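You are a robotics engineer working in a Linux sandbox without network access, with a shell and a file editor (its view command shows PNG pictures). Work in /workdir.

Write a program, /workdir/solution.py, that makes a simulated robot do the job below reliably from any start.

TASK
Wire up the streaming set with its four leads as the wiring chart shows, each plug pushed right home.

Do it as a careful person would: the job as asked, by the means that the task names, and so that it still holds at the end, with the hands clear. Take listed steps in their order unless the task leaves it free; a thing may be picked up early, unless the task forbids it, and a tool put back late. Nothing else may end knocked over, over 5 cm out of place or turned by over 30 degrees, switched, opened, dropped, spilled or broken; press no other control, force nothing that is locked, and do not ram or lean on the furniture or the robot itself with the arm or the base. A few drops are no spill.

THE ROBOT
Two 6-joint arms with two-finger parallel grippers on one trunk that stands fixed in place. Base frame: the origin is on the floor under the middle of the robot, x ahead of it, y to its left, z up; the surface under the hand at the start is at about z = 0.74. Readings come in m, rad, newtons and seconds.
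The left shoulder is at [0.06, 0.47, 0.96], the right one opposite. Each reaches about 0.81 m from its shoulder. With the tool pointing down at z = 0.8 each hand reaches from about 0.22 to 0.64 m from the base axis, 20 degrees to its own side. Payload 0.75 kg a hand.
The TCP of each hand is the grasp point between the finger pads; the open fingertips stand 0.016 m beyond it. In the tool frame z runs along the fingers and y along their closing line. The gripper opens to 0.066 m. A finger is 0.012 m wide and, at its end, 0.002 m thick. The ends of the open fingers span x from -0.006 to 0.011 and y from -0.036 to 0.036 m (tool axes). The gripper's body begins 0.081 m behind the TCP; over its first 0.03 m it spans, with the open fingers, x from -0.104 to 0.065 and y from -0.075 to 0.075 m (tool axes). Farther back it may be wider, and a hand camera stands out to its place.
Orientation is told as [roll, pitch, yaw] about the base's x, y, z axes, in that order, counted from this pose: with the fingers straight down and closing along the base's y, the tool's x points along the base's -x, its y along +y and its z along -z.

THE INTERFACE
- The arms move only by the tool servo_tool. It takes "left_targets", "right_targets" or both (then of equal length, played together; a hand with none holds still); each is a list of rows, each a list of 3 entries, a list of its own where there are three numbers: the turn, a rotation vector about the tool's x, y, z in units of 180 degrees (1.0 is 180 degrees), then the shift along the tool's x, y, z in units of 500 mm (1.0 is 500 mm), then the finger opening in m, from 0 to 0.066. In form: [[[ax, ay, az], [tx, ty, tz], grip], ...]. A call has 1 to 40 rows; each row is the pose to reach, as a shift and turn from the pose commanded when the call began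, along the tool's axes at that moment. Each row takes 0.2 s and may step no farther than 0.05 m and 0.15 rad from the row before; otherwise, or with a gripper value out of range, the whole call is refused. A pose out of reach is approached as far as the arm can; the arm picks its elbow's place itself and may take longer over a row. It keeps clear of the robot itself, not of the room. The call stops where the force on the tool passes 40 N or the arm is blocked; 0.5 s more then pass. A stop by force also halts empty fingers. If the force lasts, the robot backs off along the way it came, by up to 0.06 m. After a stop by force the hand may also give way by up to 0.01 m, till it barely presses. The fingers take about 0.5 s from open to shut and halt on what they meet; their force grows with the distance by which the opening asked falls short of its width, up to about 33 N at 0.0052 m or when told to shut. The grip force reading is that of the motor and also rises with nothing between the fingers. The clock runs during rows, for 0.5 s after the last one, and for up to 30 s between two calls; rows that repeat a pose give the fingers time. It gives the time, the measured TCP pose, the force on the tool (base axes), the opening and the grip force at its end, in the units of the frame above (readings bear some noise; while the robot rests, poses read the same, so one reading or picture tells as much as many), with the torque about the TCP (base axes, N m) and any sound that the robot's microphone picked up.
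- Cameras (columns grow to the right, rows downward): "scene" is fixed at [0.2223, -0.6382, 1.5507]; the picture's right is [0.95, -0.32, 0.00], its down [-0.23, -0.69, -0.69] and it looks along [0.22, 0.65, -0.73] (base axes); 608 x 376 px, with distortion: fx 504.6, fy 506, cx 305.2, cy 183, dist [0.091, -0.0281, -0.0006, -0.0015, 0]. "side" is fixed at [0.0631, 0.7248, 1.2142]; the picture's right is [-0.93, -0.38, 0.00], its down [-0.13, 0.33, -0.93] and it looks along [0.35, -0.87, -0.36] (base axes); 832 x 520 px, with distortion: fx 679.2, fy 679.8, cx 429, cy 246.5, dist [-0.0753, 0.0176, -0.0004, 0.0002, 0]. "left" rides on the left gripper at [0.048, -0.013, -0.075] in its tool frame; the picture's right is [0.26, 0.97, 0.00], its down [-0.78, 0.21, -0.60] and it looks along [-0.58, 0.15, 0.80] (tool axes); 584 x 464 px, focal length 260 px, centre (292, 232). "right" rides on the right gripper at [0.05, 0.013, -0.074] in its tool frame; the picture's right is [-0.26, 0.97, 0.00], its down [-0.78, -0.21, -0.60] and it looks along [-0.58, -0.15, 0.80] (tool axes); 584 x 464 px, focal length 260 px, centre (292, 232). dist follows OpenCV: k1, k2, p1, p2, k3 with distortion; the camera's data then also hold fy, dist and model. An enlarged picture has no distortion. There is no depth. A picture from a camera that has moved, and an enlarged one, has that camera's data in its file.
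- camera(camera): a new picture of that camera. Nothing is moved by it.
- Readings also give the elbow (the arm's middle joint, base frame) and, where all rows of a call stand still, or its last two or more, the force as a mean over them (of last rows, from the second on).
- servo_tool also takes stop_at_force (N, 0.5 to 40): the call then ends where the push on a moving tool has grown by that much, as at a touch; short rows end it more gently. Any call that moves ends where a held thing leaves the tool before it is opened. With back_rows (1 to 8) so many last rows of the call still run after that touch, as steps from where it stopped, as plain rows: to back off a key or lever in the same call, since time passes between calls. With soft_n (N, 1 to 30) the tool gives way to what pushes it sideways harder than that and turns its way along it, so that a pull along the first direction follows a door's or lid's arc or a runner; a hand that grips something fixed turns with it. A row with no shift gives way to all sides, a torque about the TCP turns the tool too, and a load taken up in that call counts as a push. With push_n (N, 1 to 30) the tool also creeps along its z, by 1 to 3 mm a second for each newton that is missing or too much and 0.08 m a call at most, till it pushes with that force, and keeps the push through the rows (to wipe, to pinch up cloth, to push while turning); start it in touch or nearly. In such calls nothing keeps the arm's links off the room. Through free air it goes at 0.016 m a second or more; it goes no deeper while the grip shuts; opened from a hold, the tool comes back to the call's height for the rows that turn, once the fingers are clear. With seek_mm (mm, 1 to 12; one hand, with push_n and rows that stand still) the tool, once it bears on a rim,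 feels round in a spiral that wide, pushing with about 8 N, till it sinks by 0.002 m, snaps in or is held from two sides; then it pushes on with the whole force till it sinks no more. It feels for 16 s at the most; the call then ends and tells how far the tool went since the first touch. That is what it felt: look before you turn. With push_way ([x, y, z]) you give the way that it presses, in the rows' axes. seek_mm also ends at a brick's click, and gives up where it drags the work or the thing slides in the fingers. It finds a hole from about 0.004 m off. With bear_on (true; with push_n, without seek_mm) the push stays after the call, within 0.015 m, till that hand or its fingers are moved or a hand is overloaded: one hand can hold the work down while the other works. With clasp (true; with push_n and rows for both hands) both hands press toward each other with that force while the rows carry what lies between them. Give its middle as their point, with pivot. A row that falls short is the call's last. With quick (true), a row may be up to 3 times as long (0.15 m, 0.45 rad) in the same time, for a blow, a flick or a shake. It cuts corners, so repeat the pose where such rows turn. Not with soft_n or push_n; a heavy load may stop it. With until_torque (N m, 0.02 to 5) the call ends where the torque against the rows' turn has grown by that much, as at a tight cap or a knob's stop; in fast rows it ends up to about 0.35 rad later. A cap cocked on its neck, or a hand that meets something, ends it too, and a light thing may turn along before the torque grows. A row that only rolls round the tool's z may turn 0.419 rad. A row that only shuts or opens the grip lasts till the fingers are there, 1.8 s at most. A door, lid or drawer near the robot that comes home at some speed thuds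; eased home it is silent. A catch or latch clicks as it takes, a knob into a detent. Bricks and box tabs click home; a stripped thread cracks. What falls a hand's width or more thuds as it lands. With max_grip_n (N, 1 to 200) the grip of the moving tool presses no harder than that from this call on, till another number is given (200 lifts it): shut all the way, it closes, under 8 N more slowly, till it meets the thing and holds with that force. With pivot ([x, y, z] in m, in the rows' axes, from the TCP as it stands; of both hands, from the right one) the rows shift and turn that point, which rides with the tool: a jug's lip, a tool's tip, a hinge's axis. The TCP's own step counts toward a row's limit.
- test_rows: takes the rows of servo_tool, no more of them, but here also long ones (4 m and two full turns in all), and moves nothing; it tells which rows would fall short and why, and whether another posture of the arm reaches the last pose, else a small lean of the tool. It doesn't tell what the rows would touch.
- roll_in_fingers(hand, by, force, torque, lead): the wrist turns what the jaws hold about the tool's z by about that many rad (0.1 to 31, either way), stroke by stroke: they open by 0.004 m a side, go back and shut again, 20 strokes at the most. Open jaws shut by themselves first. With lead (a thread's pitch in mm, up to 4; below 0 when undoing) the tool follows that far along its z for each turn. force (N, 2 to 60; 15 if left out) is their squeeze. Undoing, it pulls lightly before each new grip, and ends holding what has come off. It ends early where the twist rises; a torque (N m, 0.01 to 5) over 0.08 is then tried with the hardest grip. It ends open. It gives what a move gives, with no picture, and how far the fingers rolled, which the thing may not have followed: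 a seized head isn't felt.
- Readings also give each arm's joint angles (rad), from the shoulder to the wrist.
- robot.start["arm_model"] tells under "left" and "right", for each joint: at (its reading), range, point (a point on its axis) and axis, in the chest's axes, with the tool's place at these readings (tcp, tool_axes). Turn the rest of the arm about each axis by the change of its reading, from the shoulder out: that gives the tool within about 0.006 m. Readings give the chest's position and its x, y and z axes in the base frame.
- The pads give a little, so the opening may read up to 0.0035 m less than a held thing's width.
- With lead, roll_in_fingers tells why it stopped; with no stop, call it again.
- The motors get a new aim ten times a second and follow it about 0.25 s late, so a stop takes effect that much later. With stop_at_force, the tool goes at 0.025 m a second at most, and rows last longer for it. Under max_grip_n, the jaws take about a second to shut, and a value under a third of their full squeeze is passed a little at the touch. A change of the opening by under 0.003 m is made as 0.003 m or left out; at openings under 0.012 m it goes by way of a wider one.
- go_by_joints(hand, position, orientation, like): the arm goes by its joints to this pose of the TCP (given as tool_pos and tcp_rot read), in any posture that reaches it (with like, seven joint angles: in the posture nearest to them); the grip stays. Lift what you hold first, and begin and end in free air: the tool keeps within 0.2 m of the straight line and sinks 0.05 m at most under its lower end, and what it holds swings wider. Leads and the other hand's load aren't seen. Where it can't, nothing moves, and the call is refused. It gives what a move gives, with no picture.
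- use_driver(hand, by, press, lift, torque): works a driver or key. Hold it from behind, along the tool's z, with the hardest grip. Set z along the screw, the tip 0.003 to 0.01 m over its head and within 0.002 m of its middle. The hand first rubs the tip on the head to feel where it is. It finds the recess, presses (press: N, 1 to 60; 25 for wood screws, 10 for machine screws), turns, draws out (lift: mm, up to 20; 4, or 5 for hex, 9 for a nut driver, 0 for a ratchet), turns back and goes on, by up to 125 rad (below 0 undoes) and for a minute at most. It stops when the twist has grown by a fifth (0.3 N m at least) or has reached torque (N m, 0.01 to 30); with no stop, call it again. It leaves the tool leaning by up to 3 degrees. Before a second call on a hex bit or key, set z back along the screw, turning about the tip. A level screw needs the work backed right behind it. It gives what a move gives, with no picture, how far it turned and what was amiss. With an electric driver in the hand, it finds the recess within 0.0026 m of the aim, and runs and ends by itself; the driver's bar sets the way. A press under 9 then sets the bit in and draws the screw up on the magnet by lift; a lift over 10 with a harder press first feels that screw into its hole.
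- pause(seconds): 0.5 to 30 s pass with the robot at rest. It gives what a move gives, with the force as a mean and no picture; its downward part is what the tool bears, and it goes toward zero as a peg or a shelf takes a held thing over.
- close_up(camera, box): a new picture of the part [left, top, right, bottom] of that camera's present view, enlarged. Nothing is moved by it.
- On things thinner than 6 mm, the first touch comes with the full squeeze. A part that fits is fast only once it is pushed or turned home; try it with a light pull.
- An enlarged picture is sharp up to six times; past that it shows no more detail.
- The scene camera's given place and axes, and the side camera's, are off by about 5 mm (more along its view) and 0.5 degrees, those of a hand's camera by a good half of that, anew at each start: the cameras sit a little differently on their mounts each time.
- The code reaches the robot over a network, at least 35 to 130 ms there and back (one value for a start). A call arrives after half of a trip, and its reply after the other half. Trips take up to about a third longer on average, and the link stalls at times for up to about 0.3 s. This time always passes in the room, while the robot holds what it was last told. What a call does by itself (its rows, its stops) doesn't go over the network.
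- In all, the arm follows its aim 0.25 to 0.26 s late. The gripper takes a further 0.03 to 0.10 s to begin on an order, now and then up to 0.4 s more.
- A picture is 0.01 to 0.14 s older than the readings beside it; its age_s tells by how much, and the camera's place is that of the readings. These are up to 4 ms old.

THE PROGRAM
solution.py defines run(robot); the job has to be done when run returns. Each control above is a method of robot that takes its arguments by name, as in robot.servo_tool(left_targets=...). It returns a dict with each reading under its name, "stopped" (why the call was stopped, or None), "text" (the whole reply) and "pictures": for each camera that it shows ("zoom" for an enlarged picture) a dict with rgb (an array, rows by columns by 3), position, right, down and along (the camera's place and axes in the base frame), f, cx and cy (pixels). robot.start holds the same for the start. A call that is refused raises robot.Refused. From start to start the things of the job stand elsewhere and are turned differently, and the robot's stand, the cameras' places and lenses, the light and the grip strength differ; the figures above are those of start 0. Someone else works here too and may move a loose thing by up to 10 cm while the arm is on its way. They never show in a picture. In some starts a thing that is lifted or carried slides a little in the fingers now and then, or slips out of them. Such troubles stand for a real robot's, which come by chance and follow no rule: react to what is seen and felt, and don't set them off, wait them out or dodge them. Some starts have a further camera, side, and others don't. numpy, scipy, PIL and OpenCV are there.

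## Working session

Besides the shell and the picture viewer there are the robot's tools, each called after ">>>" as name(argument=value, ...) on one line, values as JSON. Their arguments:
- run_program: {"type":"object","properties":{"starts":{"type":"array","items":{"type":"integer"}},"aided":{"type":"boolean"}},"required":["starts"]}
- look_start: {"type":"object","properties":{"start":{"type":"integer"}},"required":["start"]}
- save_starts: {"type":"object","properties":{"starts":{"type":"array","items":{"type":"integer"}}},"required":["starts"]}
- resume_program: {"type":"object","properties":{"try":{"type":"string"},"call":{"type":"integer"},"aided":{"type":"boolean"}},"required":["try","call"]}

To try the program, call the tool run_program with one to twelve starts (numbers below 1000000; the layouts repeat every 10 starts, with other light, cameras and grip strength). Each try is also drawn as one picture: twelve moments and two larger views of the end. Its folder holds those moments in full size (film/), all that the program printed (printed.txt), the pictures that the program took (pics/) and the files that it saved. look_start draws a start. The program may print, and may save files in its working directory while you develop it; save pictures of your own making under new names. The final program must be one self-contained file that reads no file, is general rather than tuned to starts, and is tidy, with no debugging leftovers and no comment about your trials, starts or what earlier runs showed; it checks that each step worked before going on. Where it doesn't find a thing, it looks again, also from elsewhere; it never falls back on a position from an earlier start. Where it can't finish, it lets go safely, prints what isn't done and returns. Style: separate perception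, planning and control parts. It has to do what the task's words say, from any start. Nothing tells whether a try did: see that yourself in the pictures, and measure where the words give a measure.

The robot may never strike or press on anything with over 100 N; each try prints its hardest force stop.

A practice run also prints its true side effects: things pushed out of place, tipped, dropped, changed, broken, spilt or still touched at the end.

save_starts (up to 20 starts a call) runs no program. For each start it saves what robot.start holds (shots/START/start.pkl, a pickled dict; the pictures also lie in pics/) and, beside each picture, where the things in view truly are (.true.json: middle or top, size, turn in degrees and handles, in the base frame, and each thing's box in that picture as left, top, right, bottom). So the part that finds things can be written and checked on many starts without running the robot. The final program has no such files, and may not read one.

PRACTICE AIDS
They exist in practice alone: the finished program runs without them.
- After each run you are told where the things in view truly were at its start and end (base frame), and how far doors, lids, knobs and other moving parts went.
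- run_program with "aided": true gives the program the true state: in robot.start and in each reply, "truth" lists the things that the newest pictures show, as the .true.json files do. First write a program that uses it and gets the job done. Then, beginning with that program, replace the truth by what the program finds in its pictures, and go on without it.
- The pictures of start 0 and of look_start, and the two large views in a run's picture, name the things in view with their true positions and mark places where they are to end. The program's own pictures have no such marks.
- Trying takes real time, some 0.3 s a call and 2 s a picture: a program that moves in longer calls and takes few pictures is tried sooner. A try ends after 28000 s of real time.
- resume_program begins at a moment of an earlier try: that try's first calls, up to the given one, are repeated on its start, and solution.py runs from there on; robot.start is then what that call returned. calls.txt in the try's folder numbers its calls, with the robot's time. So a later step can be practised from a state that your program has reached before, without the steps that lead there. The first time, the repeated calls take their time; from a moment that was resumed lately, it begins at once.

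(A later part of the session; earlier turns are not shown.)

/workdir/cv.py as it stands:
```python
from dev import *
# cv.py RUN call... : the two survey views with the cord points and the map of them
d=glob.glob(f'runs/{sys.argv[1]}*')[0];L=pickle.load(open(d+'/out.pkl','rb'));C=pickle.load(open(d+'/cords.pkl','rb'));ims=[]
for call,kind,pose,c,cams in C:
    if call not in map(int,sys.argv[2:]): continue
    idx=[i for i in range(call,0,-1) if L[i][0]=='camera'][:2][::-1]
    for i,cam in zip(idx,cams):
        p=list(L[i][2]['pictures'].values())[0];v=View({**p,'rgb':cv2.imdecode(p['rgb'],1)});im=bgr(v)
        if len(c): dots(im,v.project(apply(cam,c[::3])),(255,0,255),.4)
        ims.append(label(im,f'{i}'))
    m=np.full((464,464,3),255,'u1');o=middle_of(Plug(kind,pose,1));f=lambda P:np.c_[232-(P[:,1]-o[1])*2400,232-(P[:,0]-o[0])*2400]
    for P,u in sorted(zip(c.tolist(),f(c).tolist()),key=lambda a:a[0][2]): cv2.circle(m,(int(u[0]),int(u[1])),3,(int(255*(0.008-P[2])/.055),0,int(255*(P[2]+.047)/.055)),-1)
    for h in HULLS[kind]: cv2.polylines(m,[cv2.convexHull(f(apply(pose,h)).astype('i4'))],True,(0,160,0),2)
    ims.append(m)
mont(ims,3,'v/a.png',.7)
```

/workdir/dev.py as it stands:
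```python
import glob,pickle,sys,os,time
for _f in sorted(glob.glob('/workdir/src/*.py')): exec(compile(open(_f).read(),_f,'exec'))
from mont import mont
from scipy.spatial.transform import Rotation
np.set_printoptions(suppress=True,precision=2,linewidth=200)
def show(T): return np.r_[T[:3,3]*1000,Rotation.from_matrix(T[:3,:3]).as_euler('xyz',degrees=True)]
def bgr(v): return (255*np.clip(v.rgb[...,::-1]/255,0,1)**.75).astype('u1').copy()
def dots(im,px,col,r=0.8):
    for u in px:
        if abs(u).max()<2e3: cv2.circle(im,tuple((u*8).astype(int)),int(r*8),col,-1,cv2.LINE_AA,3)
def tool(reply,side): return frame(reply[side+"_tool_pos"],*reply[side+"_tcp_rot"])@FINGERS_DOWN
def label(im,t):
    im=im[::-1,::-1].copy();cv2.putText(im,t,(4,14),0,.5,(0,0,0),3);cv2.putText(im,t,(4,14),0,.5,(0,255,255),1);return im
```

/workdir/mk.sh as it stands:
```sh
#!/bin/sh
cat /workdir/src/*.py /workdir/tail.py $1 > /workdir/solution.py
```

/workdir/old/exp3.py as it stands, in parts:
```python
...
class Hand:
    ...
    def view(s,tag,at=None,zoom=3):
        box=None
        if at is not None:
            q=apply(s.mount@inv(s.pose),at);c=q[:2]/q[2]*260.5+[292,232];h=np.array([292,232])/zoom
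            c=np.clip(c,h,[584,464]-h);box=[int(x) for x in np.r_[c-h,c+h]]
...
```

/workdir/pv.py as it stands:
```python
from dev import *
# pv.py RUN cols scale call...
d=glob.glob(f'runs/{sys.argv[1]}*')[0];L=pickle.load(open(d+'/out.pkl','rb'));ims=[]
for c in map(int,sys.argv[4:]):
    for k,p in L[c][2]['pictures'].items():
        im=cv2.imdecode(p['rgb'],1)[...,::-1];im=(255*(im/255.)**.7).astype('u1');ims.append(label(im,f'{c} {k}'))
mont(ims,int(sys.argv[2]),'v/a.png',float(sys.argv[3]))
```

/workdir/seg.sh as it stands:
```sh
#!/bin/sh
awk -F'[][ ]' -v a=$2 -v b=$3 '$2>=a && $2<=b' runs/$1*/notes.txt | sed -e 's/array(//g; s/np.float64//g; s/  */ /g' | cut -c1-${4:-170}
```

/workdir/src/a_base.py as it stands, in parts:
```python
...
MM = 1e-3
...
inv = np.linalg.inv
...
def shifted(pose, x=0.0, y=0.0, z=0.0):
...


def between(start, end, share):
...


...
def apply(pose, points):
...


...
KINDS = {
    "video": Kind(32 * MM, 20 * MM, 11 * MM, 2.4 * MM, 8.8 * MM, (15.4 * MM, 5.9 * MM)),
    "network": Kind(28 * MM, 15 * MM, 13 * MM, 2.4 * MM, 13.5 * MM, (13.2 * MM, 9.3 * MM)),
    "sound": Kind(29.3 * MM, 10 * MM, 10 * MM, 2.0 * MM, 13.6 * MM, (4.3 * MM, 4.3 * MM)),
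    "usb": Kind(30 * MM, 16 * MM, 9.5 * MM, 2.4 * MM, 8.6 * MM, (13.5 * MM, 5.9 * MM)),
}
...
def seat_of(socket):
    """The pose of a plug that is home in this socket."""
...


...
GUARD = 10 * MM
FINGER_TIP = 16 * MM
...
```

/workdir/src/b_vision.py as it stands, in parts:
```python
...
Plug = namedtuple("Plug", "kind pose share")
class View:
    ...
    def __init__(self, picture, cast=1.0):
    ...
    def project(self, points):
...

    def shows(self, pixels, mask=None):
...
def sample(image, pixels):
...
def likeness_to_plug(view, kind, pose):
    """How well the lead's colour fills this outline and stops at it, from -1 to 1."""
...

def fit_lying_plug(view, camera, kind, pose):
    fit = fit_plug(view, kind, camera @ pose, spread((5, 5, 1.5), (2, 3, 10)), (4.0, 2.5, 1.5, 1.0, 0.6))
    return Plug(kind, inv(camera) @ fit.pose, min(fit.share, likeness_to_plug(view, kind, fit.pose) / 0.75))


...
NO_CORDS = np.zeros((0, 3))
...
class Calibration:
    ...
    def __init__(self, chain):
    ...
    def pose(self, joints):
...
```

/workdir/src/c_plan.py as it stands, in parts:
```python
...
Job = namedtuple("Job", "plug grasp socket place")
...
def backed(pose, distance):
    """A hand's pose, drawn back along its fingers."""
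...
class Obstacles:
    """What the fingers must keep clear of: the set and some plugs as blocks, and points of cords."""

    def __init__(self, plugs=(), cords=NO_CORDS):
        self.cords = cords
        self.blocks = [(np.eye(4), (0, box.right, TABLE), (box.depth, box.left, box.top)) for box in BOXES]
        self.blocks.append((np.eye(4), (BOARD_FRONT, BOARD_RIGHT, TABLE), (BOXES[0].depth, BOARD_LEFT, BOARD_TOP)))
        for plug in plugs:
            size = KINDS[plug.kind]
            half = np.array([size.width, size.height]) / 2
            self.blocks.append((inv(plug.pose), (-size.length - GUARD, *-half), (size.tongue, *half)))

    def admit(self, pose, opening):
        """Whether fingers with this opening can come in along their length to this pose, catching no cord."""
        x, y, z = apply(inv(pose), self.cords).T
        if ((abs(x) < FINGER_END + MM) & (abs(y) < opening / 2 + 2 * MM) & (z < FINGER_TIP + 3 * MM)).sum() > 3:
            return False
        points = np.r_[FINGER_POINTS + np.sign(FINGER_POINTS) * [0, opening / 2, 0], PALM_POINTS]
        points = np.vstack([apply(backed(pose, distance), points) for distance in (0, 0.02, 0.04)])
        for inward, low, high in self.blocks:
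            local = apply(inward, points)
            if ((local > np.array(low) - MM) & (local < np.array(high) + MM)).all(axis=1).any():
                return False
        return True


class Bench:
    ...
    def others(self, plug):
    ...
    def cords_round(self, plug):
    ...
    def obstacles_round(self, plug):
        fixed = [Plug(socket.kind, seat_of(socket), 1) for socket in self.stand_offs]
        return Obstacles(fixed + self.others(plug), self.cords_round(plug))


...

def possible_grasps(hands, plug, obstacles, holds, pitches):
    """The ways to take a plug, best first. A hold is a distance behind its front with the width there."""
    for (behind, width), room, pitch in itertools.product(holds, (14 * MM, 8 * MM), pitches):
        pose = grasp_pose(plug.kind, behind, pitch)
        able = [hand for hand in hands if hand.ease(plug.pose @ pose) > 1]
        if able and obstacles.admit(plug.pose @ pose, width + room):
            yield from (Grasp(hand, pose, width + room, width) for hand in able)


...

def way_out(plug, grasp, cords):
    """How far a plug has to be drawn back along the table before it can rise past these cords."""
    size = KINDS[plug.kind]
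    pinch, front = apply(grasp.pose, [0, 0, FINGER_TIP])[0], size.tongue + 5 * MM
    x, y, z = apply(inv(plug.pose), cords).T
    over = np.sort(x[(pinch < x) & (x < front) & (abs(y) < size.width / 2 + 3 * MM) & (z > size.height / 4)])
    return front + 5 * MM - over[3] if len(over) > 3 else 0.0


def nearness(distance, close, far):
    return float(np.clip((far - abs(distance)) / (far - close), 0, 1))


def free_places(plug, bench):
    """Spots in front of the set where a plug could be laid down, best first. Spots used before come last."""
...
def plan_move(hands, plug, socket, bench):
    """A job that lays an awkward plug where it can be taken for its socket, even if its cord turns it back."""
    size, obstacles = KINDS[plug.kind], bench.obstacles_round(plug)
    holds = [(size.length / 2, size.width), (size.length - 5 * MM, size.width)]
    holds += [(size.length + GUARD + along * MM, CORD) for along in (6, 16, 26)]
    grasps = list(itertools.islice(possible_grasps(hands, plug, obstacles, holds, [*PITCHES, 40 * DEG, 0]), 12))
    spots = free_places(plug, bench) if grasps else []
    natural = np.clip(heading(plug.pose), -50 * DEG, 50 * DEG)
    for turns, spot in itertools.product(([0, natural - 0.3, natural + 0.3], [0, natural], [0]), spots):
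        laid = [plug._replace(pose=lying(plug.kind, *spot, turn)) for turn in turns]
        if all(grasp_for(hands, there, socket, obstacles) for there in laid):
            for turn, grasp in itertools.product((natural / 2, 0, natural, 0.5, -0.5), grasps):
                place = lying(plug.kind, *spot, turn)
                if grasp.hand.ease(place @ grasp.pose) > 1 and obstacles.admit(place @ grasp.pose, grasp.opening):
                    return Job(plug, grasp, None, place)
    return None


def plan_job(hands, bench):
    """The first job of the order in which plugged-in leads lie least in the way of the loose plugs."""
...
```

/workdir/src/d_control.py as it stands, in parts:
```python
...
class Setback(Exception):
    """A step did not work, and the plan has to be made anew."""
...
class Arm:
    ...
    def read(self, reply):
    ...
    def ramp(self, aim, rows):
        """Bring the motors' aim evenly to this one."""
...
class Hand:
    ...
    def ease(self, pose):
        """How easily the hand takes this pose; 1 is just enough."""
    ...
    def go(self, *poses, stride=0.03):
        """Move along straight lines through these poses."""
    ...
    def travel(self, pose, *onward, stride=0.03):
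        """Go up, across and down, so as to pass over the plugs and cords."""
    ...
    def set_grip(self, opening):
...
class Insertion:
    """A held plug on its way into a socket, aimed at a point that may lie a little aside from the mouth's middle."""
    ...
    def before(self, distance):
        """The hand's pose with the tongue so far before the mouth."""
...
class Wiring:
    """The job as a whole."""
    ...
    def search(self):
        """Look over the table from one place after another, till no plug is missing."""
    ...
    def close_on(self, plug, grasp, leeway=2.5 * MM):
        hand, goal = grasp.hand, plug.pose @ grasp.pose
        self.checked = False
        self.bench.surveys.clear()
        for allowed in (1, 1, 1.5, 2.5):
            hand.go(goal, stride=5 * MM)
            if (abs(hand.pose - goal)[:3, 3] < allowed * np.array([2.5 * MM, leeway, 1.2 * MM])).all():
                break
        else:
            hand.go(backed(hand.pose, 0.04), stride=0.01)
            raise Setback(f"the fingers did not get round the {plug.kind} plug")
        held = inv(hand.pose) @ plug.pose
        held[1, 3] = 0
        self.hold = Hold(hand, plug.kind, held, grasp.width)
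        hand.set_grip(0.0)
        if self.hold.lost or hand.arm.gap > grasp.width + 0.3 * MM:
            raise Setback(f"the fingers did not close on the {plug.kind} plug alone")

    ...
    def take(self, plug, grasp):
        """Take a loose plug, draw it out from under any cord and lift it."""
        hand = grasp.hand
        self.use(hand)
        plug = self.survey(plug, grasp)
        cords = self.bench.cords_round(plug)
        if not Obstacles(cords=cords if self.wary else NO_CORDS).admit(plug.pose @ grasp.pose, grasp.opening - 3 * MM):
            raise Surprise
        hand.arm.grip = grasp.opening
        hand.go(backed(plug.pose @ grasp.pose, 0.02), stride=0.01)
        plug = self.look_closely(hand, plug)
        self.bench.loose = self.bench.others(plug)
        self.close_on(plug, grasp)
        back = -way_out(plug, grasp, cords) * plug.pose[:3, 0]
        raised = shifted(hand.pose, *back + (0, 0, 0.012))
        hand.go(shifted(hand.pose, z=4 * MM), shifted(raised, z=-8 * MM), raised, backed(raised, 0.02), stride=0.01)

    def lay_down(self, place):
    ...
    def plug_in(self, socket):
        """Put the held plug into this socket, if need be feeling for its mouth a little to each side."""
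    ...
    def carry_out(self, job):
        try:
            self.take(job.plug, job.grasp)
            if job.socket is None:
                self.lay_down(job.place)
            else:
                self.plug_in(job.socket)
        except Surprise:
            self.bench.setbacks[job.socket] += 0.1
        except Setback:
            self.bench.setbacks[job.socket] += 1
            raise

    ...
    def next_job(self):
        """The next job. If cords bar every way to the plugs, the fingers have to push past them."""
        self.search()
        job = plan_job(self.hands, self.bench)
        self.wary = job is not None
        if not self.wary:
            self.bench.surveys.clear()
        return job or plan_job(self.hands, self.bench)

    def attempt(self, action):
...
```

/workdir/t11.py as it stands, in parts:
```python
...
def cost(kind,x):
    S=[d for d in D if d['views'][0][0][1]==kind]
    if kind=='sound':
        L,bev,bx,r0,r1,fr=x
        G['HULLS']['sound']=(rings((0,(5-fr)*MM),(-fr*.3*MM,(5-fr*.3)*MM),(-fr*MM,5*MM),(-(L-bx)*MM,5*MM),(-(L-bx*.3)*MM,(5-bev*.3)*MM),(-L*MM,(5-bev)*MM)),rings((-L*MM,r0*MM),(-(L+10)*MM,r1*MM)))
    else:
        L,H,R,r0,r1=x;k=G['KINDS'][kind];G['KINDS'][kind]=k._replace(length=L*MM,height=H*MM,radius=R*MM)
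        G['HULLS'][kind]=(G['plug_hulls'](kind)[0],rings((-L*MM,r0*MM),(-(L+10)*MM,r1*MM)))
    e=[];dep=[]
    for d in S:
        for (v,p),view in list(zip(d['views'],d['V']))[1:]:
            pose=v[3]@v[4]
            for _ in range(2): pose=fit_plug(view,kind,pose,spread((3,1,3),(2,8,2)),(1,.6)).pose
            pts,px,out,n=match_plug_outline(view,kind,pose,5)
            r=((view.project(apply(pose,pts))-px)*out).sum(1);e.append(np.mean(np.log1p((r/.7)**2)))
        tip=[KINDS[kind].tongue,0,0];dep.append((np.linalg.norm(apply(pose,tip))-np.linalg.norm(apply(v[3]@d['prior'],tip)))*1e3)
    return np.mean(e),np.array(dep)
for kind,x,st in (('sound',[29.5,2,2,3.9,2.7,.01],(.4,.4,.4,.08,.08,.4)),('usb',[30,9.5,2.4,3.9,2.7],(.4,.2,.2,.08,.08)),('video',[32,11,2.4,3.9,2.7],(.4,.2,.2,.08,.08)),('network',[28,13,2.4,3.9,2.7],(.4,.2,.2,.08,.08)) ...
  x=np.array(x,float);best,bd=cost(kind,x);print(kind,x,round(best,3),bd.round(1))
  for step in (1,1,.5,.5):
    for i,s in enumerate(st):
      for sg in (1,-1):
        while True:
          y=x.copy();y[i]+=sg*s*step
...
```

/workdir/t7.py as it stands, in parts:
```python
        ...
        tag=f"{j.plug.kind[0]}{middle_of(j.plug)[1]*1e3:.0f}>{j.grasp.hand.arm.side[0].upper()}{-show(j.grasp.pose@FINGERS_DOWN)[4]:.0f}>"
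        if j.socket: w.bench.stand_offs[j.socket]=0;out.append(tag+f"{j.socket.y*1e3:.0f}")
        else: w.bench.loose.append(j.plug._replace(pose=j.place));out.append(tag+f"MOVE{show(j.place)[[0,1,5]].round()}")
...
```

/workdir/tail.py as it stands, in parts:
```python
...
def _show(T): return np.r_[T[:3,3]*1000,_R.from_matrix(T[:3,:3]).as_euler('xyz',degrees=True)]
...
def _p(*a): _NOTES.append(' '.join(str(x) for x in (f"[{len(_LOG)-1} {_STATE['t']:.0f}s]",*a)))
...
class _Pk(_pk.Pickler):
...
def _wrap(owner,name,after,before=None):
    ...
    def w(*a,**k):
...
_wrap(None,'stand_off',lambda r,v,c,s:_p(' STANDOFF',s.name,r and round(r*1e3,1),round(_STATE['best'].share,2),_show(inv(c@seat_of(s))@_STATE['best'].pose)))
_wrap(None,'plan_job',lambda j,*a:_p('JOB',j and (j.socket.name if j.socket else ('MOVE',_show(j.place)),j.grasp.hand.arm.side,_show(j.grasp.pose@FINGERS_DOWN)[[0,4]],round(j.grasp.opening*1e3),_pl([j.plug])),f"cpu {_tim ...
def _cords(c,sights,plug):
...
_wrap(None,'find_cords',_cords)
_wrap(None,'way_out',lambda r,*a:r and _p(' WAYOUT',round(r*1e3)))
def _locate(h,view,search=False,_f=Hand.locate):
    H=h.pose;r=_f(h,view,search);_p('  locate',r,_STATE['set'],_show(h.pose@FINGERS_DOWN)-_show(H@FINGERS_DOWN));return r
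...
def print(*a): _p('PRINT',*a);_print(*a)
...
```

```bash
cd /workdir; cat > jobs.py <<'E'
import sys,re,glob
for r in sys.argv[1:]:
  for d in sorted(glob.glob(f'runs/{r}*')):
    out=[]
    for l in open(d+'/notes.txt'):
        l=l.replace('array(','').replace('np.float64','');n=l.split()[0][1:] if l.strip() else ''
        if ' JOB ' in l:
            m=re.search(r"JOB \((.*), '(left|right)', \[(.*?),(.*?)\]\), (\d+), '(.*)\|",l)
            if not m: out.append(f'{n}:NONE');continue
            t=m.group(1);t='MOVE'+str([round(float(x)) for x in re.findall(r'-?\d+\.\d*',t)[:2]]).replace(' ','') if 'MOVE' in t else t.strip("'").replace('computer','co').replace('capture','ca').replace('console','cs').replace(' ','')
            out.append(f"{n}:{m.group(6)}){m.group(2)[0].upper()}{-float(m.group(3)):.0f}/{-float(m.group(4)):.0f}>{t}")
        elif 'WAYOUT' in l: out.append('out'+l.split()[-1])
        elif 'WITHDRAW' in l: out.append('WD')
        elif 'PUSH AGAIN' in l: out.append('again')
        elif 'Setback' in l: out.append(f"{n}:!{l.split('Setback: ')[1].strip()[:40]}")
        elif 'pop' in l or 'thud' in l or '40 N' in l: out.append(f"{n}:!{re.search('pop|thud|40 N',l).group(0)}")
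        elif 'DROP' in l: out.append(f'{n}:DROP')
        elif 'Traceback' in l: out.append('CRASH')
    print(d[5:],' '.join(out))
E
python jobs.py 021
```

```text
021_start110 18:u(-97,-204,-19)R22/27>coUSB 55:s(-60,-88,11)R22/27>coLINE again 124:v(-100,134,5)L23/27>caIN 160:v(-104,191,4)L23/27>csVIDEO 197:s(-89,-47,7)R22/27>caSOUND 239:n(-44,54,-15)L21/27>csNET 249:!pop out35 279:u(-64,-152,-28)R22/27>caUSB 282:u(-30,-139,-1)R25/40>MOVE[-60,-135] 299:u(-66,-130,11)R22/27>caUSB 335:n(-57,1,-15)R21/27>coNET 378:NONE 378:NONE 411:v(-22,35,-25)L23/27>caIN 446:NONE 446:NONE 471:NONE 471:NONE
021_start112 18:s(-107,-49,4)R22/27>caSOUND 61:n(-77,88,-16)L21/27>csNET 102:u(-109,-167,6)R22/27>coUSB 141:s(-88,-119,-21)R22/27>coLINE 188:v(-61,224,-5)L22/22>caIN 227:n(-91,32,-16)L21/27>MOVE[-111,-2] 232:n(-90,33,-16)L33/40>MOVE[-111,-2] 249:n(-113,-18,-44)R17/12>coNET 254:n(-113,-19,-45)L21/27>MOVE[-112,-80] out6 272:n(-122,-83,-65)R21/27>coNET 313:v(-57,280,-5)L21/17>csVIDEO 351:NONE 351:NONE 373:NONE 373:NONE
021_start113 18:n(-84,4,-5)R21/27>coNET 58:u(-56,-224,-25)R22/27>coUSB 98:n(-87,56,3)L21/27>csNET 138:v(-91,167,3)L23/27>csVIDEO 182:s(-83,-109,-9)R22/27>coLINE 188:s(-86,-106,-8)R63/27>MOVE[-135,-76] out70 205:s(-150,-76,-4)R22/27>coLINE out31 246:s(-90,-51,-11)R22/27>caSOUND again 317:u(-80,-276,-23)R22/27>caUSB 354:v(-87,109,4)L23/27>caIN out32 394:NONE 394:NONE 419:NONE 419:NONE
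021_start114 18:s(-54,-52,-2)R22/27>caSOUND 63:v(-108,194,-19)L22/22>caIN 100:u(-87,-201,-21)R22/27>coUSB 140:v(-89,246,-19)L21/17>csVIDEO 178:n(-94,39,3)L21/27>csNET 183:n(-92,41,3)L52/32>MOVE[-86,90] out67 200:n(-101,88,2)L21/27>csNET 236:s(-39,-108,2)R22/27>coLINE again 306:n(-89,-17,1)R21/27>coNET out8 353:u(-22,-153,-17)R53/27>MOVE[-60,-92] 358:u(-22,-154,-17)R63/27>MOVE[-60,-92] out68 376:u(-68,-65,31)R22/27>caUSB 415:NONE 415:NONE again 468:NONE 468:NONE 493:NONE 493:NONE
021_start118 18:u(-73,-175,-11)R22/27>caUSB 56:s(-132,-72,-45)R22/27>coLINE 61:s(-131,-74,-46)R53/27>MOVE[-86,-126] out52 78:s(-100,-117,-23)R22/27>coLINE 118:n(-80,124,12)L21/27>csNET 157:u(-83,-230,-29)R22/27>coUSB 198:n(-68,65,11)R21/27>coNET 238:s(-119,-26,78)R22/27>caSOUND 283:v(-70,164,1)L23/27>caIN 321:v(-70,218,-0)L23/27>csVIDEO 358:NONE 358:NONE 383:NONE 383:NONE
021_start119 18:u(-63,-231,-27)R22/27>coUSB 53:v(-61,133,20)L23/27>csVIDEO 93:n(-74,29,-6)R21/27>coNET 133:s(-88,-95,-11)R22/27>coLINE 138:s(-89,-92,-10)R18/12>coLINE 174:n(-64,69,-24)L21/27>csNET 181:n(-106,67,59)L21/27>csNET 186:v(-41,193,33)L37/40>MOVE[-60,214] 198:!pop 198:!the fingers did not close on the video p 203:v(-20,248,43)L24/32>caIN 241:n(-96,99,59)L21/27>csNET 245:n(-114,84,59)L21/27>csNET 257:n(-113,85,60)L30/27>MOVE[-137,126] out46 268:!a pose is out of the left hand's reach. 273:n(-114,84,57)L21/27>csNET 278:n(-112,85,59)L51/27>MOVE[-137,126] out47 287:!a pose is out of the left hand's reach. 292:n(-115,85,60)L21/27>csNET 297:n(-113,86,60)L30/27>MOVE[-137,126] out45 307:!a pose is out of the left hand's reach. 312:n(-114,85,58)L21/27>csNET 317:n(-114,86,60)L30/27>MOVE[-137,126] out45 327:!a pose is out of the left hand's reach. 332:n(-113,86,57)L21/27>csNET 337:n(-114,87,59)L51/27>MOVE[-137,126] out48 347:!a pose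 is out of the left hand's reach. 352:n(-112,86,58)L21/27>csNET 357:n(-112,88,59)L51/27>MOVE[-137,126] out50 367:!a pose is out of the left hand's reach. 372:n(-111,85,59)L21/27>csNET 377:n(-110,85,60)L51/27>MOVE[-137,126] 379:!a pose is out of the left hand's reach. 379:n(-111,86,60)R51/27>MOVE[-137,126] out66 397:s(-28,-24,33)R22/27>caSOUND again 460:n(-162,133,66)L21/27>csNET 500:u(-89,-280,-27)R22/27>caUSB 538:NONE 538:NONE again 602:v(-30,166,27)L22/22>csVIDEO 606:v(-32,162,36)L55/27>MOVE[-60,170] 613:v(-30,166,27)L22/22>csVIDEO 656:NONE 656:NONE again again 744:NONE 744:NONE 769:NONE 769:NONE
```

```bash
cd /workdir; grep -h ' cords' runs/021_start110/notes.txt | tr '\n' ' '; ./seg.sh 021_start110 239 251 140; python cv.py 021_start110 244; cp v/a.png v/b1.png; python cv.py 021_start113 187 ; cp v/a.png v/b2.png; python cv.py 021_start118 61 60; cp v/a.png v/b3.png; python - <<'E'
import cv2,numpy as np
cv2.imwrite('v/a.png',np.vstack([cv2.imread(f'v/b{i}.png') for i in (1,2,3)]))
E
```

```text
[23 30s]   cords 3279 [60 62s]   cords 8256 [130 123s]   cords 7362 [165 155s]   cords 2386 [203 193s]   cords 7751 [245 232s]   cords 8633 [287 273s]   cords 3672 [304 295s]   cords 11363 [340 327s]   cords 9001 [416 386s]   cords 6324 [239 224s] STANDOFF capture SOUND -1.1 0.92 [ 1.1 0.3 -0.3 0.1 1.6 0. ]
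[239 224s] JOB ('console NET', 'left', [-21.3, -27. ]), 29, 'n(-44,54,-15|0.71)') cpu 0.0
[240 227s] go right [-169.2 -303.9 193.6 -0. 0.1 0.3] err [-2. -1.8 1.8 1.2 -0.5 -0.4] F [3.9, 3.5, 0.2] q [2.05, 1.23]
[241 230s] go left [-23.5 54.2 65. 0. -5. -7.6] err [-3. 1.9 -7.3 0.9 0.9 0. ] F [-8.8, 10.5, -0.4] q [0.61, 1.44]
[242 230s] locate True (0.88, 63) [-0.5 0.5 -0.1 0.3 -0.2 0. ]
[242 230s] plugs n(-43,54,-14|0.96)
[242 230s] loose n(-43,54,-14|0.96) n(-55,2,-15|0.90) u(-64,-152,-28|0.89)
[243 232s] go left [-77.3 61.8 21.2 0.4 -27.9 -14.1] err [ 0.7 -0.5 0.6 0. -0.2 -0.3] F [2.0, -1.7, 2.9] q [1.46, 0.67]
[244 232s] locate True (1.0, 61) [ 0.4 -0. 0.5 0. 0.1 -0.1]
[244 232s] plugs n(-40,53,-14|1.00) n(-57,-1,-13|0.70)
[244 232s] loose n(-40,53,-14|1.00) u(-64,-152,-28|0.80) n(-57,-1,-13|0.70)
[245 232s] cords 8633
[246 234s] go left [-56.8 57.3 -11.7 -0. -27. -14.2] err [-2.2 -1.9 -0.3 0.2 0. -0.1] F [-7.9, 7.7, 4.3] q [1.37, 0.65]
[248 236s] go left [-48.1 55.5 -29.6 0. -27. -13.8] err [-3.2 -4.7 3.3 0. -0.1 -0.9] F [-9.6, 8.0, 7.4] q [1.32, 0.64]
[249 237s] >> ['heard: pop']
[249 237s] go left [-48.1 55.5 -29.6 0. -27. -13.8] err [-3. -2.7 -0.3 -0.4 -0.1 0.1] F [-2.1, -4.9, 6.2] q [1.33, 0.63]
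[250 238s] go left [-48.1 55.5 -29.6 0. -27. -13.8] err [-2.9 -2.4 -0.2 -0.2 -0. -0.1] F [-9.1, 5.0, 3.8] q [1.33, 0.63]
[251 239s] grip 0.0 0.0141 33.0 [-50.7 53.6 -29.8 0. -26.8 -13.9]
[251 239s] WAYOUT 35Traceback (most recent call last):
  File "/workdir/cv.py", line 15, in <module>
    mont(ims,3,'v/a.png',.7)
    ~~~~^^^^^^^^^^^^^^^^^^^^
  File "/workdir/mont.py", line 3, in mont
    h=max(i.shape[0] for i in ims);w=max(i.shape[1] for i in ims)
ValueError: max() iterable argument is empty
Traceback (most recent call last):
  File "/workdir/cv.py", line 15, in <module>
    mont(ims,3,'v/a.png',.7)
    ~~~~^^^^^^^^^^^^^^^^^^^^
  File "/workdir/mont.py", line 3, in mont
    h=max(i.shape[0] for i in ims);w=max(i.shape[1] for i in ims)
ValueError: max() iterable argument is empty
Traceback (most recent call last):
  File "<stdin>", line 2, in <module>
ValueError: all the input array dimensions except for the concatenation axis must match exactly, but along dimension 1, the array at index 0 has size 1402 and the array at index 2 has size 1226
```

View /workdir/v/a.png

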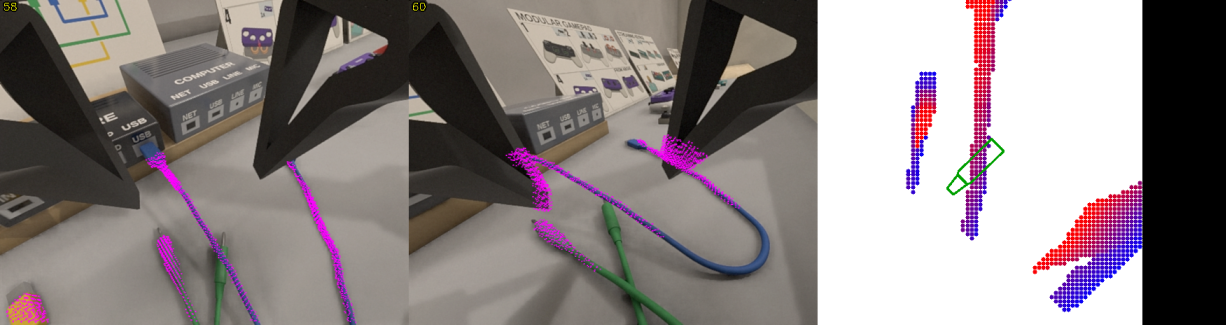

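```bash
cd /workdir; ./seg.sh 021_start112 345 352 140; ./seg.sh 021_start112 0 373 140 | grep 'plugs.* u(' | tail -3; ./seg.sh 021_start119 186 199 130; python pv.py 021_start119 3 0.7 188 190 191 193 200 202
```

```text
[345 354s] >> ['heard: snap']
[345 354s] nudge [ 0.4 -0. 0.1] 3.5 tip [ 9.3 -0.1 0.3] [-0.4 -0.7 -0.8] F [-23.4, 6.3, -4.6] pinch [0.2 0. ] -15.6
[345 354s] PRESSED True True
[347 356s] grip 0.0306 0.0308 0.1 [-19.2 159. 11.8 -1. -17. -0.9]
[348 358s] go left [-28. 159.6 40.4 -1. -17. -0.9] err [-0.6 -1.9 2.4 -0.4 0.3 0.2] F [5.6, -3.8, -2.5] q [1.67, 0.72]
[349 359s] go left [-55. 159. 55. 0. -27. 0.] err [ 0.2 -1.1 1.4 0.1 -0.2 -0.1] F [4.5, -3.4, -1.7] q [1.86, 0.6]
[350 359s] locate True (0.91, 41) [ 0.2 -0. -0.1 0. -0. 0. ]
[351 359s] STANDOFF console VIDEO -0.1 0.89 [ 0.1 0.3 -0.2 -0.1 0.2 -0.1]
[351 359s] JOB None cpu 0.0
[351 359s] JOB None cpu 0.0
[352 360s] go left [-55. 159. 55. 0. -27. 0.] err [ 0.4 1.7 0.4 -0.4 0.2 0.2] F [3.9, -4.3, -2.2] q [1.87, 0.59]
[107 110s] plugs u(-107,-165,7|1.00) u(-100,-223,8|0.98)
[143 142s] plugs u(-102,-223,7|1.00) s(-88,-120,-20|1.00)
[277 288s] plugs n(-126,-85,-60|0.82) u(-102,-223,-175|0.69)
[186 185s] cords 9080
[186 185s] JOB (('MOVE', [-59.7, 214.5, -41.3, 0. , 0. , 16.5])), 'left', [-37.3, -40. ]), 28, 'v(-41,193,33|0.86)') cpu 0.1
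[187 188s] go left [-20.7 192.7 65. 0. -5. 16.5] err [ 1.2 3.4 0.1 -0. 0.1 0.5] F [7.0, -5.5, -0.6] q [1.32, 1.15]
[188 188s] locate True (0.77, 40) [-0.6 0. -0. 0. -0.1 0.1]
[188 188s] plugs v(-42,191,33|1.00)
[188 188s] loose v(-42,191,33|1.00) n(-107,71,57|0.83) s(-29,-23,30|0.72) u(-89,-281,-27|0.47)
[189 191s] go left [-91.9 158.7 14.1 -0.7 -39.7 33.7] err [-3.2 -2.4 1.8 0.3 -0.1 -0.5] F [0.3, 0.0, 2.0] q [1.55, 1.11]
[190 191s] locate False (0.71, 5) [0. 0. 0. 0. 0. 0.]
[190 191s] plugs v(-40,192,33|0.91)
[190 191s] loose v(-40,192,33|0.91) n(-107,71,57|0.75) s(-29,-23,30|0.64) u(-89,-281,-27|0.42)
[191 191s] cords 2222
[192 193s] go left [-69.9 172.7 -15.3 0. -40. 33.3] err [-1.6 -4.7 0.9 -1.1 0.1 0.2] F [-5.0, 3.7, 2.9] q [1.55, 1.03]
[194 195s] go left [-58.1 181.4 -30.7 0. -40. 32.1] err [-5.4 -8.1 3.4 -0.4 -0.3 -0.6] F [-4.6, -1.9, 6.3] q [1.55, 1.0]
[195 196s] go left [-58.1 181.4 -30.7 0. -40. 32.1] err [-4.2 -7.7 2.4 -0. -0.1 -1.6] F [-6.4, -6.5, 12.3] q [1.55, 0.99]
[196 198s] go left [-58.1 181.4 -30.7 0. -40. 32.1] err [-3.6 -6.8 2.4 -0.9 -0.1 -0. ] F [-7.2, -8.3, 12.3] q [1.55, 0.99]
[197 199s] go left [-58.1 181.4 -30.7 0. -40. 32.1] err [-2.9 -5.5 2. -0.1 0. -1.1] F [-8.8, -7.3, 14.9] q [1.55, 0.99]
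[198 200s] >> ['heard: pop']
[198 200s] grip 0.0 0.0055 29.2 [-52.2 188.4 -30.8 0.4 -40. 32.6]
[198 200s] PRINT Setback: the fingers did not close on the video plug alone.
[198 200s] PUT BACK
```

View /workdir/v/a.png

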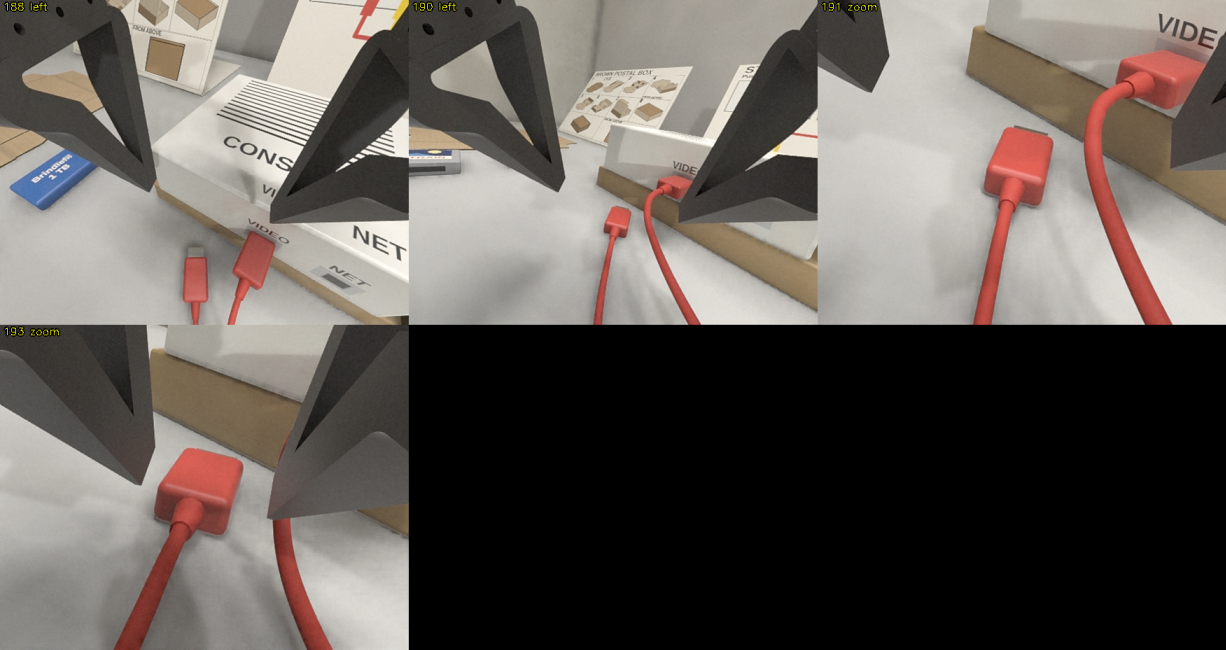

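```bash
cd /workdir; python - <<'E'
import glob,re,numpy as np
rows=[]
for f in sorted(glob.glob('runs/019*/notes.txt')+glob.glob('runs/02[01]*/notes.txt')):
    seq=[];last=None
    for l in open(f):
        m=re.search(r"^\[(\d+).*go (\w+) \[(.*?)\] err \[(.*?)\] F \[(.*?)\]",l)
        if m:
            if m.group(3)!=last: seq=[]
            last=m.group(3);seq.append((m.group(1),np.array(m.group(4).split(),float)[:3],m.group(5)))
        if 'grip 0.0 ' in l or 'did not get round' in l: rows.append((f[5:-10],seq))
import collections
print(collections.Counter(len(s) for _,s in rows))
for n,s in rows:
    if len(s)>2: print(n,s[0][0],*[e[1] for e in s],s[-1][2])
E
```

```text
Counter({1: 194, 2: 37, 3: 6, 4: 5})
019_start3 144 [-0.5  0.5  1.7] [-0.3  0.2 -1.2] [-0.6 -1.1 -0.7] -2.6, -3.5, 2.2
020_start104 279 [-0.9  0.4  2.6] [ 1.2 -0.1  2.3] [0.9 0.2 0.3] -3.5, 8.0, 3.4
020_start111 24 [-0.1 -1.6 -1.7] [1.  1.2 1.5] [ 1.  -1.2 -1.3] -3.9, -4.4, 1.9
020_start112 334 [0.7 1.6 4.6] [1.4 2.  2.5] [1.2 1.7 2.4] [1.2 1.7 2.3] 3.1, 4.0, 10.5
020_start112 366 [-4.9 10.6 10.4] [-3.1 10.   8.7] [-3.2  6.7  6.2] [-2.8  4.4  2.4] -3.6, 8.9, 21.1
020_start112 389 [ 4.1 -0.4  7.8] [4.  0.3 5. ] [2.4 0.2 2.5] [2.  0.  1.9] 1.8, 1.7, 11.7
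020_start112 414 [ 1.2 -0.9  3.9] [2.9 0.5 2.5] [2.1 0.9 1.5] 1.0, 1.3, 5.9
020_start112 523 [1.3 2.6 0.5] [-2.1 -3.  -4.7] [0.9 2.4 3. ] [-0.6 -2.1 -1.3] 0.6, 1.2, 2.6
021_start110 248 [-3.2 -4.7  3.3] [-3.  -2.7 -0.3] [-2.9 -2.4 -0.2] -9.1, 5.0, 3.8
021_start113 299 [-0.1  1.1  1.7] [ 0.2 -1.4 -1.2] [-0.5 -0.2 -0.8] -4.6, -7.1, 2.6
021_start119 194 [-5.4 -8.1  3.4] [-4.2 -7.7  2.4] [-3.6 -6.8  2.4] [-2.9 -5.5  2. ] -8.8, -7.3, 14.9
```

```bash
cd /workdir; python - <<'E'
def sub(p,*pairs):
    s=open(p).read()
    for a,b in pairs:
        assert s.count(a)==1,(a,s.count(a));s=s.replace(a,b)
    open(p,'w').write(s)
sub('src/b_vision.py',('''    return Plug(kind, inv(camera) @ fit.pose, min(fit.share, likeness_to_plug(view, kind, fit.pose) / 0.75))
''','''    share = min(fit.share, likeness_to_plug(view, kind, fit.pose) / 0.75)
    return Plug(kind, inv(camera) @ fit.pose, share if has_cord(view, kind, fit.pose) else 0.7 * share)
'''),('''def fit_lying_plug(''','''def has_cord(view, kind, pose):
    """Whether a cord runs on from the back of a plug with this pose, as far as the view can tell."""
    fan = [(-KINDS[kind].length - GUARD - back * MM, side * back * MM, 0) for back in (6, 12, 18) for side in (-0.3, 0, 0.3)]
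    pixels = view.project(apply(pose, fan))
    return (sample(view.tints[kind], pixels) > 0.45).any() or not view.shows(pixels).all()


def fit_lying_plug('''))
sub('src/c_plan.py',('''    def __init__(self, plugs=(), cords=NO_CORDS):''','''    def __init__(self, plugs=(), sockets=(), cords=NO_CORDS):'''),
('''        for plug in plugs:
            size = KINDS[plug.kind]
''','''        for socket in sockets:
            end = -KINDS[socket.kind].length - GUARD
            self.blocks.append((inv(seat_of(socket)), (end - 25 * MM, -5 * MM, -10 * MM), (end, 5 * MM, 3 * MM)))
        for plug in [*plugs, *(Plug(socket.kind, seat_of(socket), 1) for socket in sockets)]:
            size = KINDS[plug.kind]
'''),
('''"""What the fingers must keep clear of: the set and some plugs as blocks, and points of cords."""''',
'''"""What the fingers must keep clear of: the set, loose plugs, those in sockets with their taut ends, and cords."""'''),
('''        fixed = [Plug(socket.kind, seat_of(socket), 1) for socket in self.stand_offs]
        return Obstacles(fixed + self.others(plug), self.cords_round(plug))''','''        return Obstacles(self.others(plug), self.stand_offs, self.cords_round(plug))'''),
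('''        able = [hand for hand in hands if hand.ease(plug.pose @ pose) > 1]
''','''        ends = plug.pose @ pose, drawn_out(plug, pose, obstacles.cords)
        able = [hand for hand in hands if all(hand.ease(end) > 1 for end in ends)]
'''),
('''    spots = free_places(plug, bench) if grasps else []
''','''    grasps = grasps[int(bench.setbacks[socket]):] + grasps[:int(bench.setbacks[socket])]
    spots = free_places(plug, bench) if grasps else []
'''),("return Job(plug, grasp, None, place)","return Job(plug, grasp, socket, place)"))
s=open('src/c_plan.py').read()
a=s.index("def way_out(");b=s.index("def nearness(");s=s[:a]+s[b:]
s=s.replace('''def possible_grasps(''','''def drawn_out(plug, pose, cords):
    """Where a hand with this pose on a plug has drawn it far enough back along the table to rise past the cords."""
    size = KINDS[plug.kind]
    pinch, front = apply(pose, [0, 0, FINGER_TIP])[0], size.tongue + 5 * MM
    x, y, z = apply(inv(plug.pose), cords).T
    over = np.sort(x[(pinch < x) & (x < front) & (abs(y) < size.width / 2 + 3 * MM) & (z > size.height / 4)])
    return plug.pose @ shifted(pose, x=over[3] - front - 5 * MM if len(over) > 3 else 0)


def possible_grasps(''')
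open('src/c_plan.py','w').write(s)
sub('src/d_control.py',('''        cords = self.bench.cords_round(plug)
        if not Obstacles(cords=cords if self.wary else NO_CORDS).admit(plug.pose @ grasp.pose, grasp.opening - 3 * MM):
            raise Surprise
''','''        cords = self.bench.cords_round(plug)
        out = drawn_out(plug, grasp.pose, cords)
        if self.wary and hand.ease(out) < 0.7 or not Obstacles(cords=cords if self.wary else NO_CORDS).admit(
                plug.pose @ grasp.pose, grasp.opening - 3 * MM):
            raise Surprise
        back = (out - plug.pose @ grasp.pose)[:3, 3] * (hand.ease(out) >= 0.7)
'''),('''        back = -way_out(plug, grasp, cords) * plug.pose[:3, 0]
''',''),
('''        for allowed in (1, 1, 1.5, 2.5):
            hand.go(goal, stride=5 * MM)
            if (abs(hand.pose - goal)[:3, 3] < allowed * np.array([2.5 * MM, leeway, 1.2 * MM])).all():
                break
        else:
            hand.go(backed(hand.pose, 0.04), stride=0.01)
            raise Setback(f"the fingers did not get round the {plug.kind} plug")
''','''        for near, hopeless in ((1, 5), (1, 3), (1.5, 2), (2, 2)):
            hand.go(goal, stride=5 * MM)
            error = (abs(hand.pose - goal)[:3, 3] / (2.5 * MM, leeway, 1.2 * MM)).max()
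            if error < near:
                break
            if error >= hopeless:
                hand.go(backed(hand.pose, 0.04), stride=0.01)
                raise Setback(f"the fingers did not get round the {plug.kind} plug")
'''),
("            if job.socket is None:\n                self.lay_down(job.place)\n            else:\n                self.plug_in(job.socket)","            if job.place is None:\n                self.plug_in(job.socket)\n            else:\n                self.lay_down(job.place)"),
('''        self.search()
        job = plan_job(self.hands, self.bench)
        self.wary = job is not None
        if not self.wary:
            self.bench.surveys.clear()
        return job or plan_job(self.hands, self.bench)
''','''        for _ in range(2):
            self.search()
            for self.wary in (True, False):
                if job := plan_job(self.hands, self.bench):
                    return job
                self.bench.surveys.clear()
            if not self.bench.loose:
                break
            self.bench.loose = []
        return None
'''))
sub('tail.py',("_wrap(None,'way_out',lambda r,*a:r and _p(' WAYOUT',round(r*1e3)))\n",
"def _out(w,plug,grasp,*a):\n    d=np.linalg.norm((drawn_out(plug,grasp.pose,w.bench.cords_round(plug))-plug.pose@grasp.pose)[:3,3])\n    if d>1e-4: _p(' WAYOUT',round(d*1e3))\n_wrap(Wiring,'close_on',None,_out)\n"),
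("j.socket.name if j.socket else","j.socket.name if j.place is None else"))
sub('t7.py',("if j.socket:","if j.place is None:"))
E
cat > drop.py <<'E'
# dev only: let some plugs fall on their way, to try the recovery
def _dropping(f):
    def g(w,socket):
        if 'rng' not in _STATE: _STATE['rng']=np.random.default_rng(int(abs(w.hands[0].arm.chain.zero.sum())*1e4));_STATE['drops']=0
        r=_STATE['rng']
        if _STATE['drops']<4 and r.random()<0.4:
            _STATE['drops']+=1;h=w.hold.hand;end=Insertion(w.hold,socket).before(0.02);s=r.random()
            P=between(h.pose,end,s);P[2,3]=r.choice([0.042,0.042,0.02]) if s<0.85 else end[2,3];h.travel(P)
            _p('DROP',_show(w.hold.pose));h.set_grip(0.04);h.arm.ramp(h.arm.joints+h.arm.lead,2);h.set_grip(0)
        return f(w,socket)
    return g
Wiring.plug_in=_dropping(Wiring.plug_in)
E
./mk.sh drop.py; python t7.py | sed 's/\[[0-9,-]*\] //g'
```

```text
0 n52>L27>109 v131>L27>40 v187>L27>159 s-49>R27>-38 u-204>R27>-176 s-90>R27>-214 u-156>R27>-76 n-3>R27>-136 0.6s
1 s-72>R17>-38 u-214>R12>-76 s-117>R17>-214 u-266>R17>-176 n39>R27>-136 v145>R27>40 n95>R27>109 v199>L27>159 0.6s
2 n85>L27>109 s-52>R27>-38 u-167>R27>-76 u-223>R27>-176 s-108>R27>-214 n31>L27>MOVE[-111.   -2.   -8.] n0>R27>-136 v222>L27>40 v278>L32>159 1.4s
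3 v163>L27>159 n54>L27>109 s-52>R27>-38 u-224>R27>-176 s-108>R27>-214 u-275>R27>-76 n0>R27>-136 v107>L27>40 0.5s
4 n39>L27>109 v191>L27>40 v244>L17>159 s-54>R27>-38 u-201>R27>-176 s-96>R27>-214 u-147>R27>-76 n-17>R27>-136 0.7s
5 n100>L27>109 s-95>R27>-38 u-229>R17>-76 s-145>R22>-214 n45>R27>-136 u-283>R17>-176 v194>L27>40 v248>L27>159 0.6s
6 s-51>R27>-38 u-172>R27>-76 u-218>R27>-176 s-107>R32>-214 n3>R27>-136 n59>L27>109 v185>L27>40 v240>L27>159 0.6s
7 s-60>R27>-38 u-212>R17>-176 s-113>R27>-214 n23>R27>-136 u-266>R17>-76 n70>L27>109 v171>L27>40 v227>L27>159 0.6s
8 n118>L27>109 s-43>R27>-38 u-176>R27>-76 u-230>R27>-176 s-76>R27>-214 n63>R27>-136 v159>L27>40 v215>L27>159 0.6s
9 s-38>R27>-38 u-231>R27>-176 s-94>R27>-214 u-281>R27>-76 n25>R27>-136 n68>L27>109 v130>L27>MOVE[-84. 153.  10.] v150>L27>40 v181>L27>159 0.9s
```

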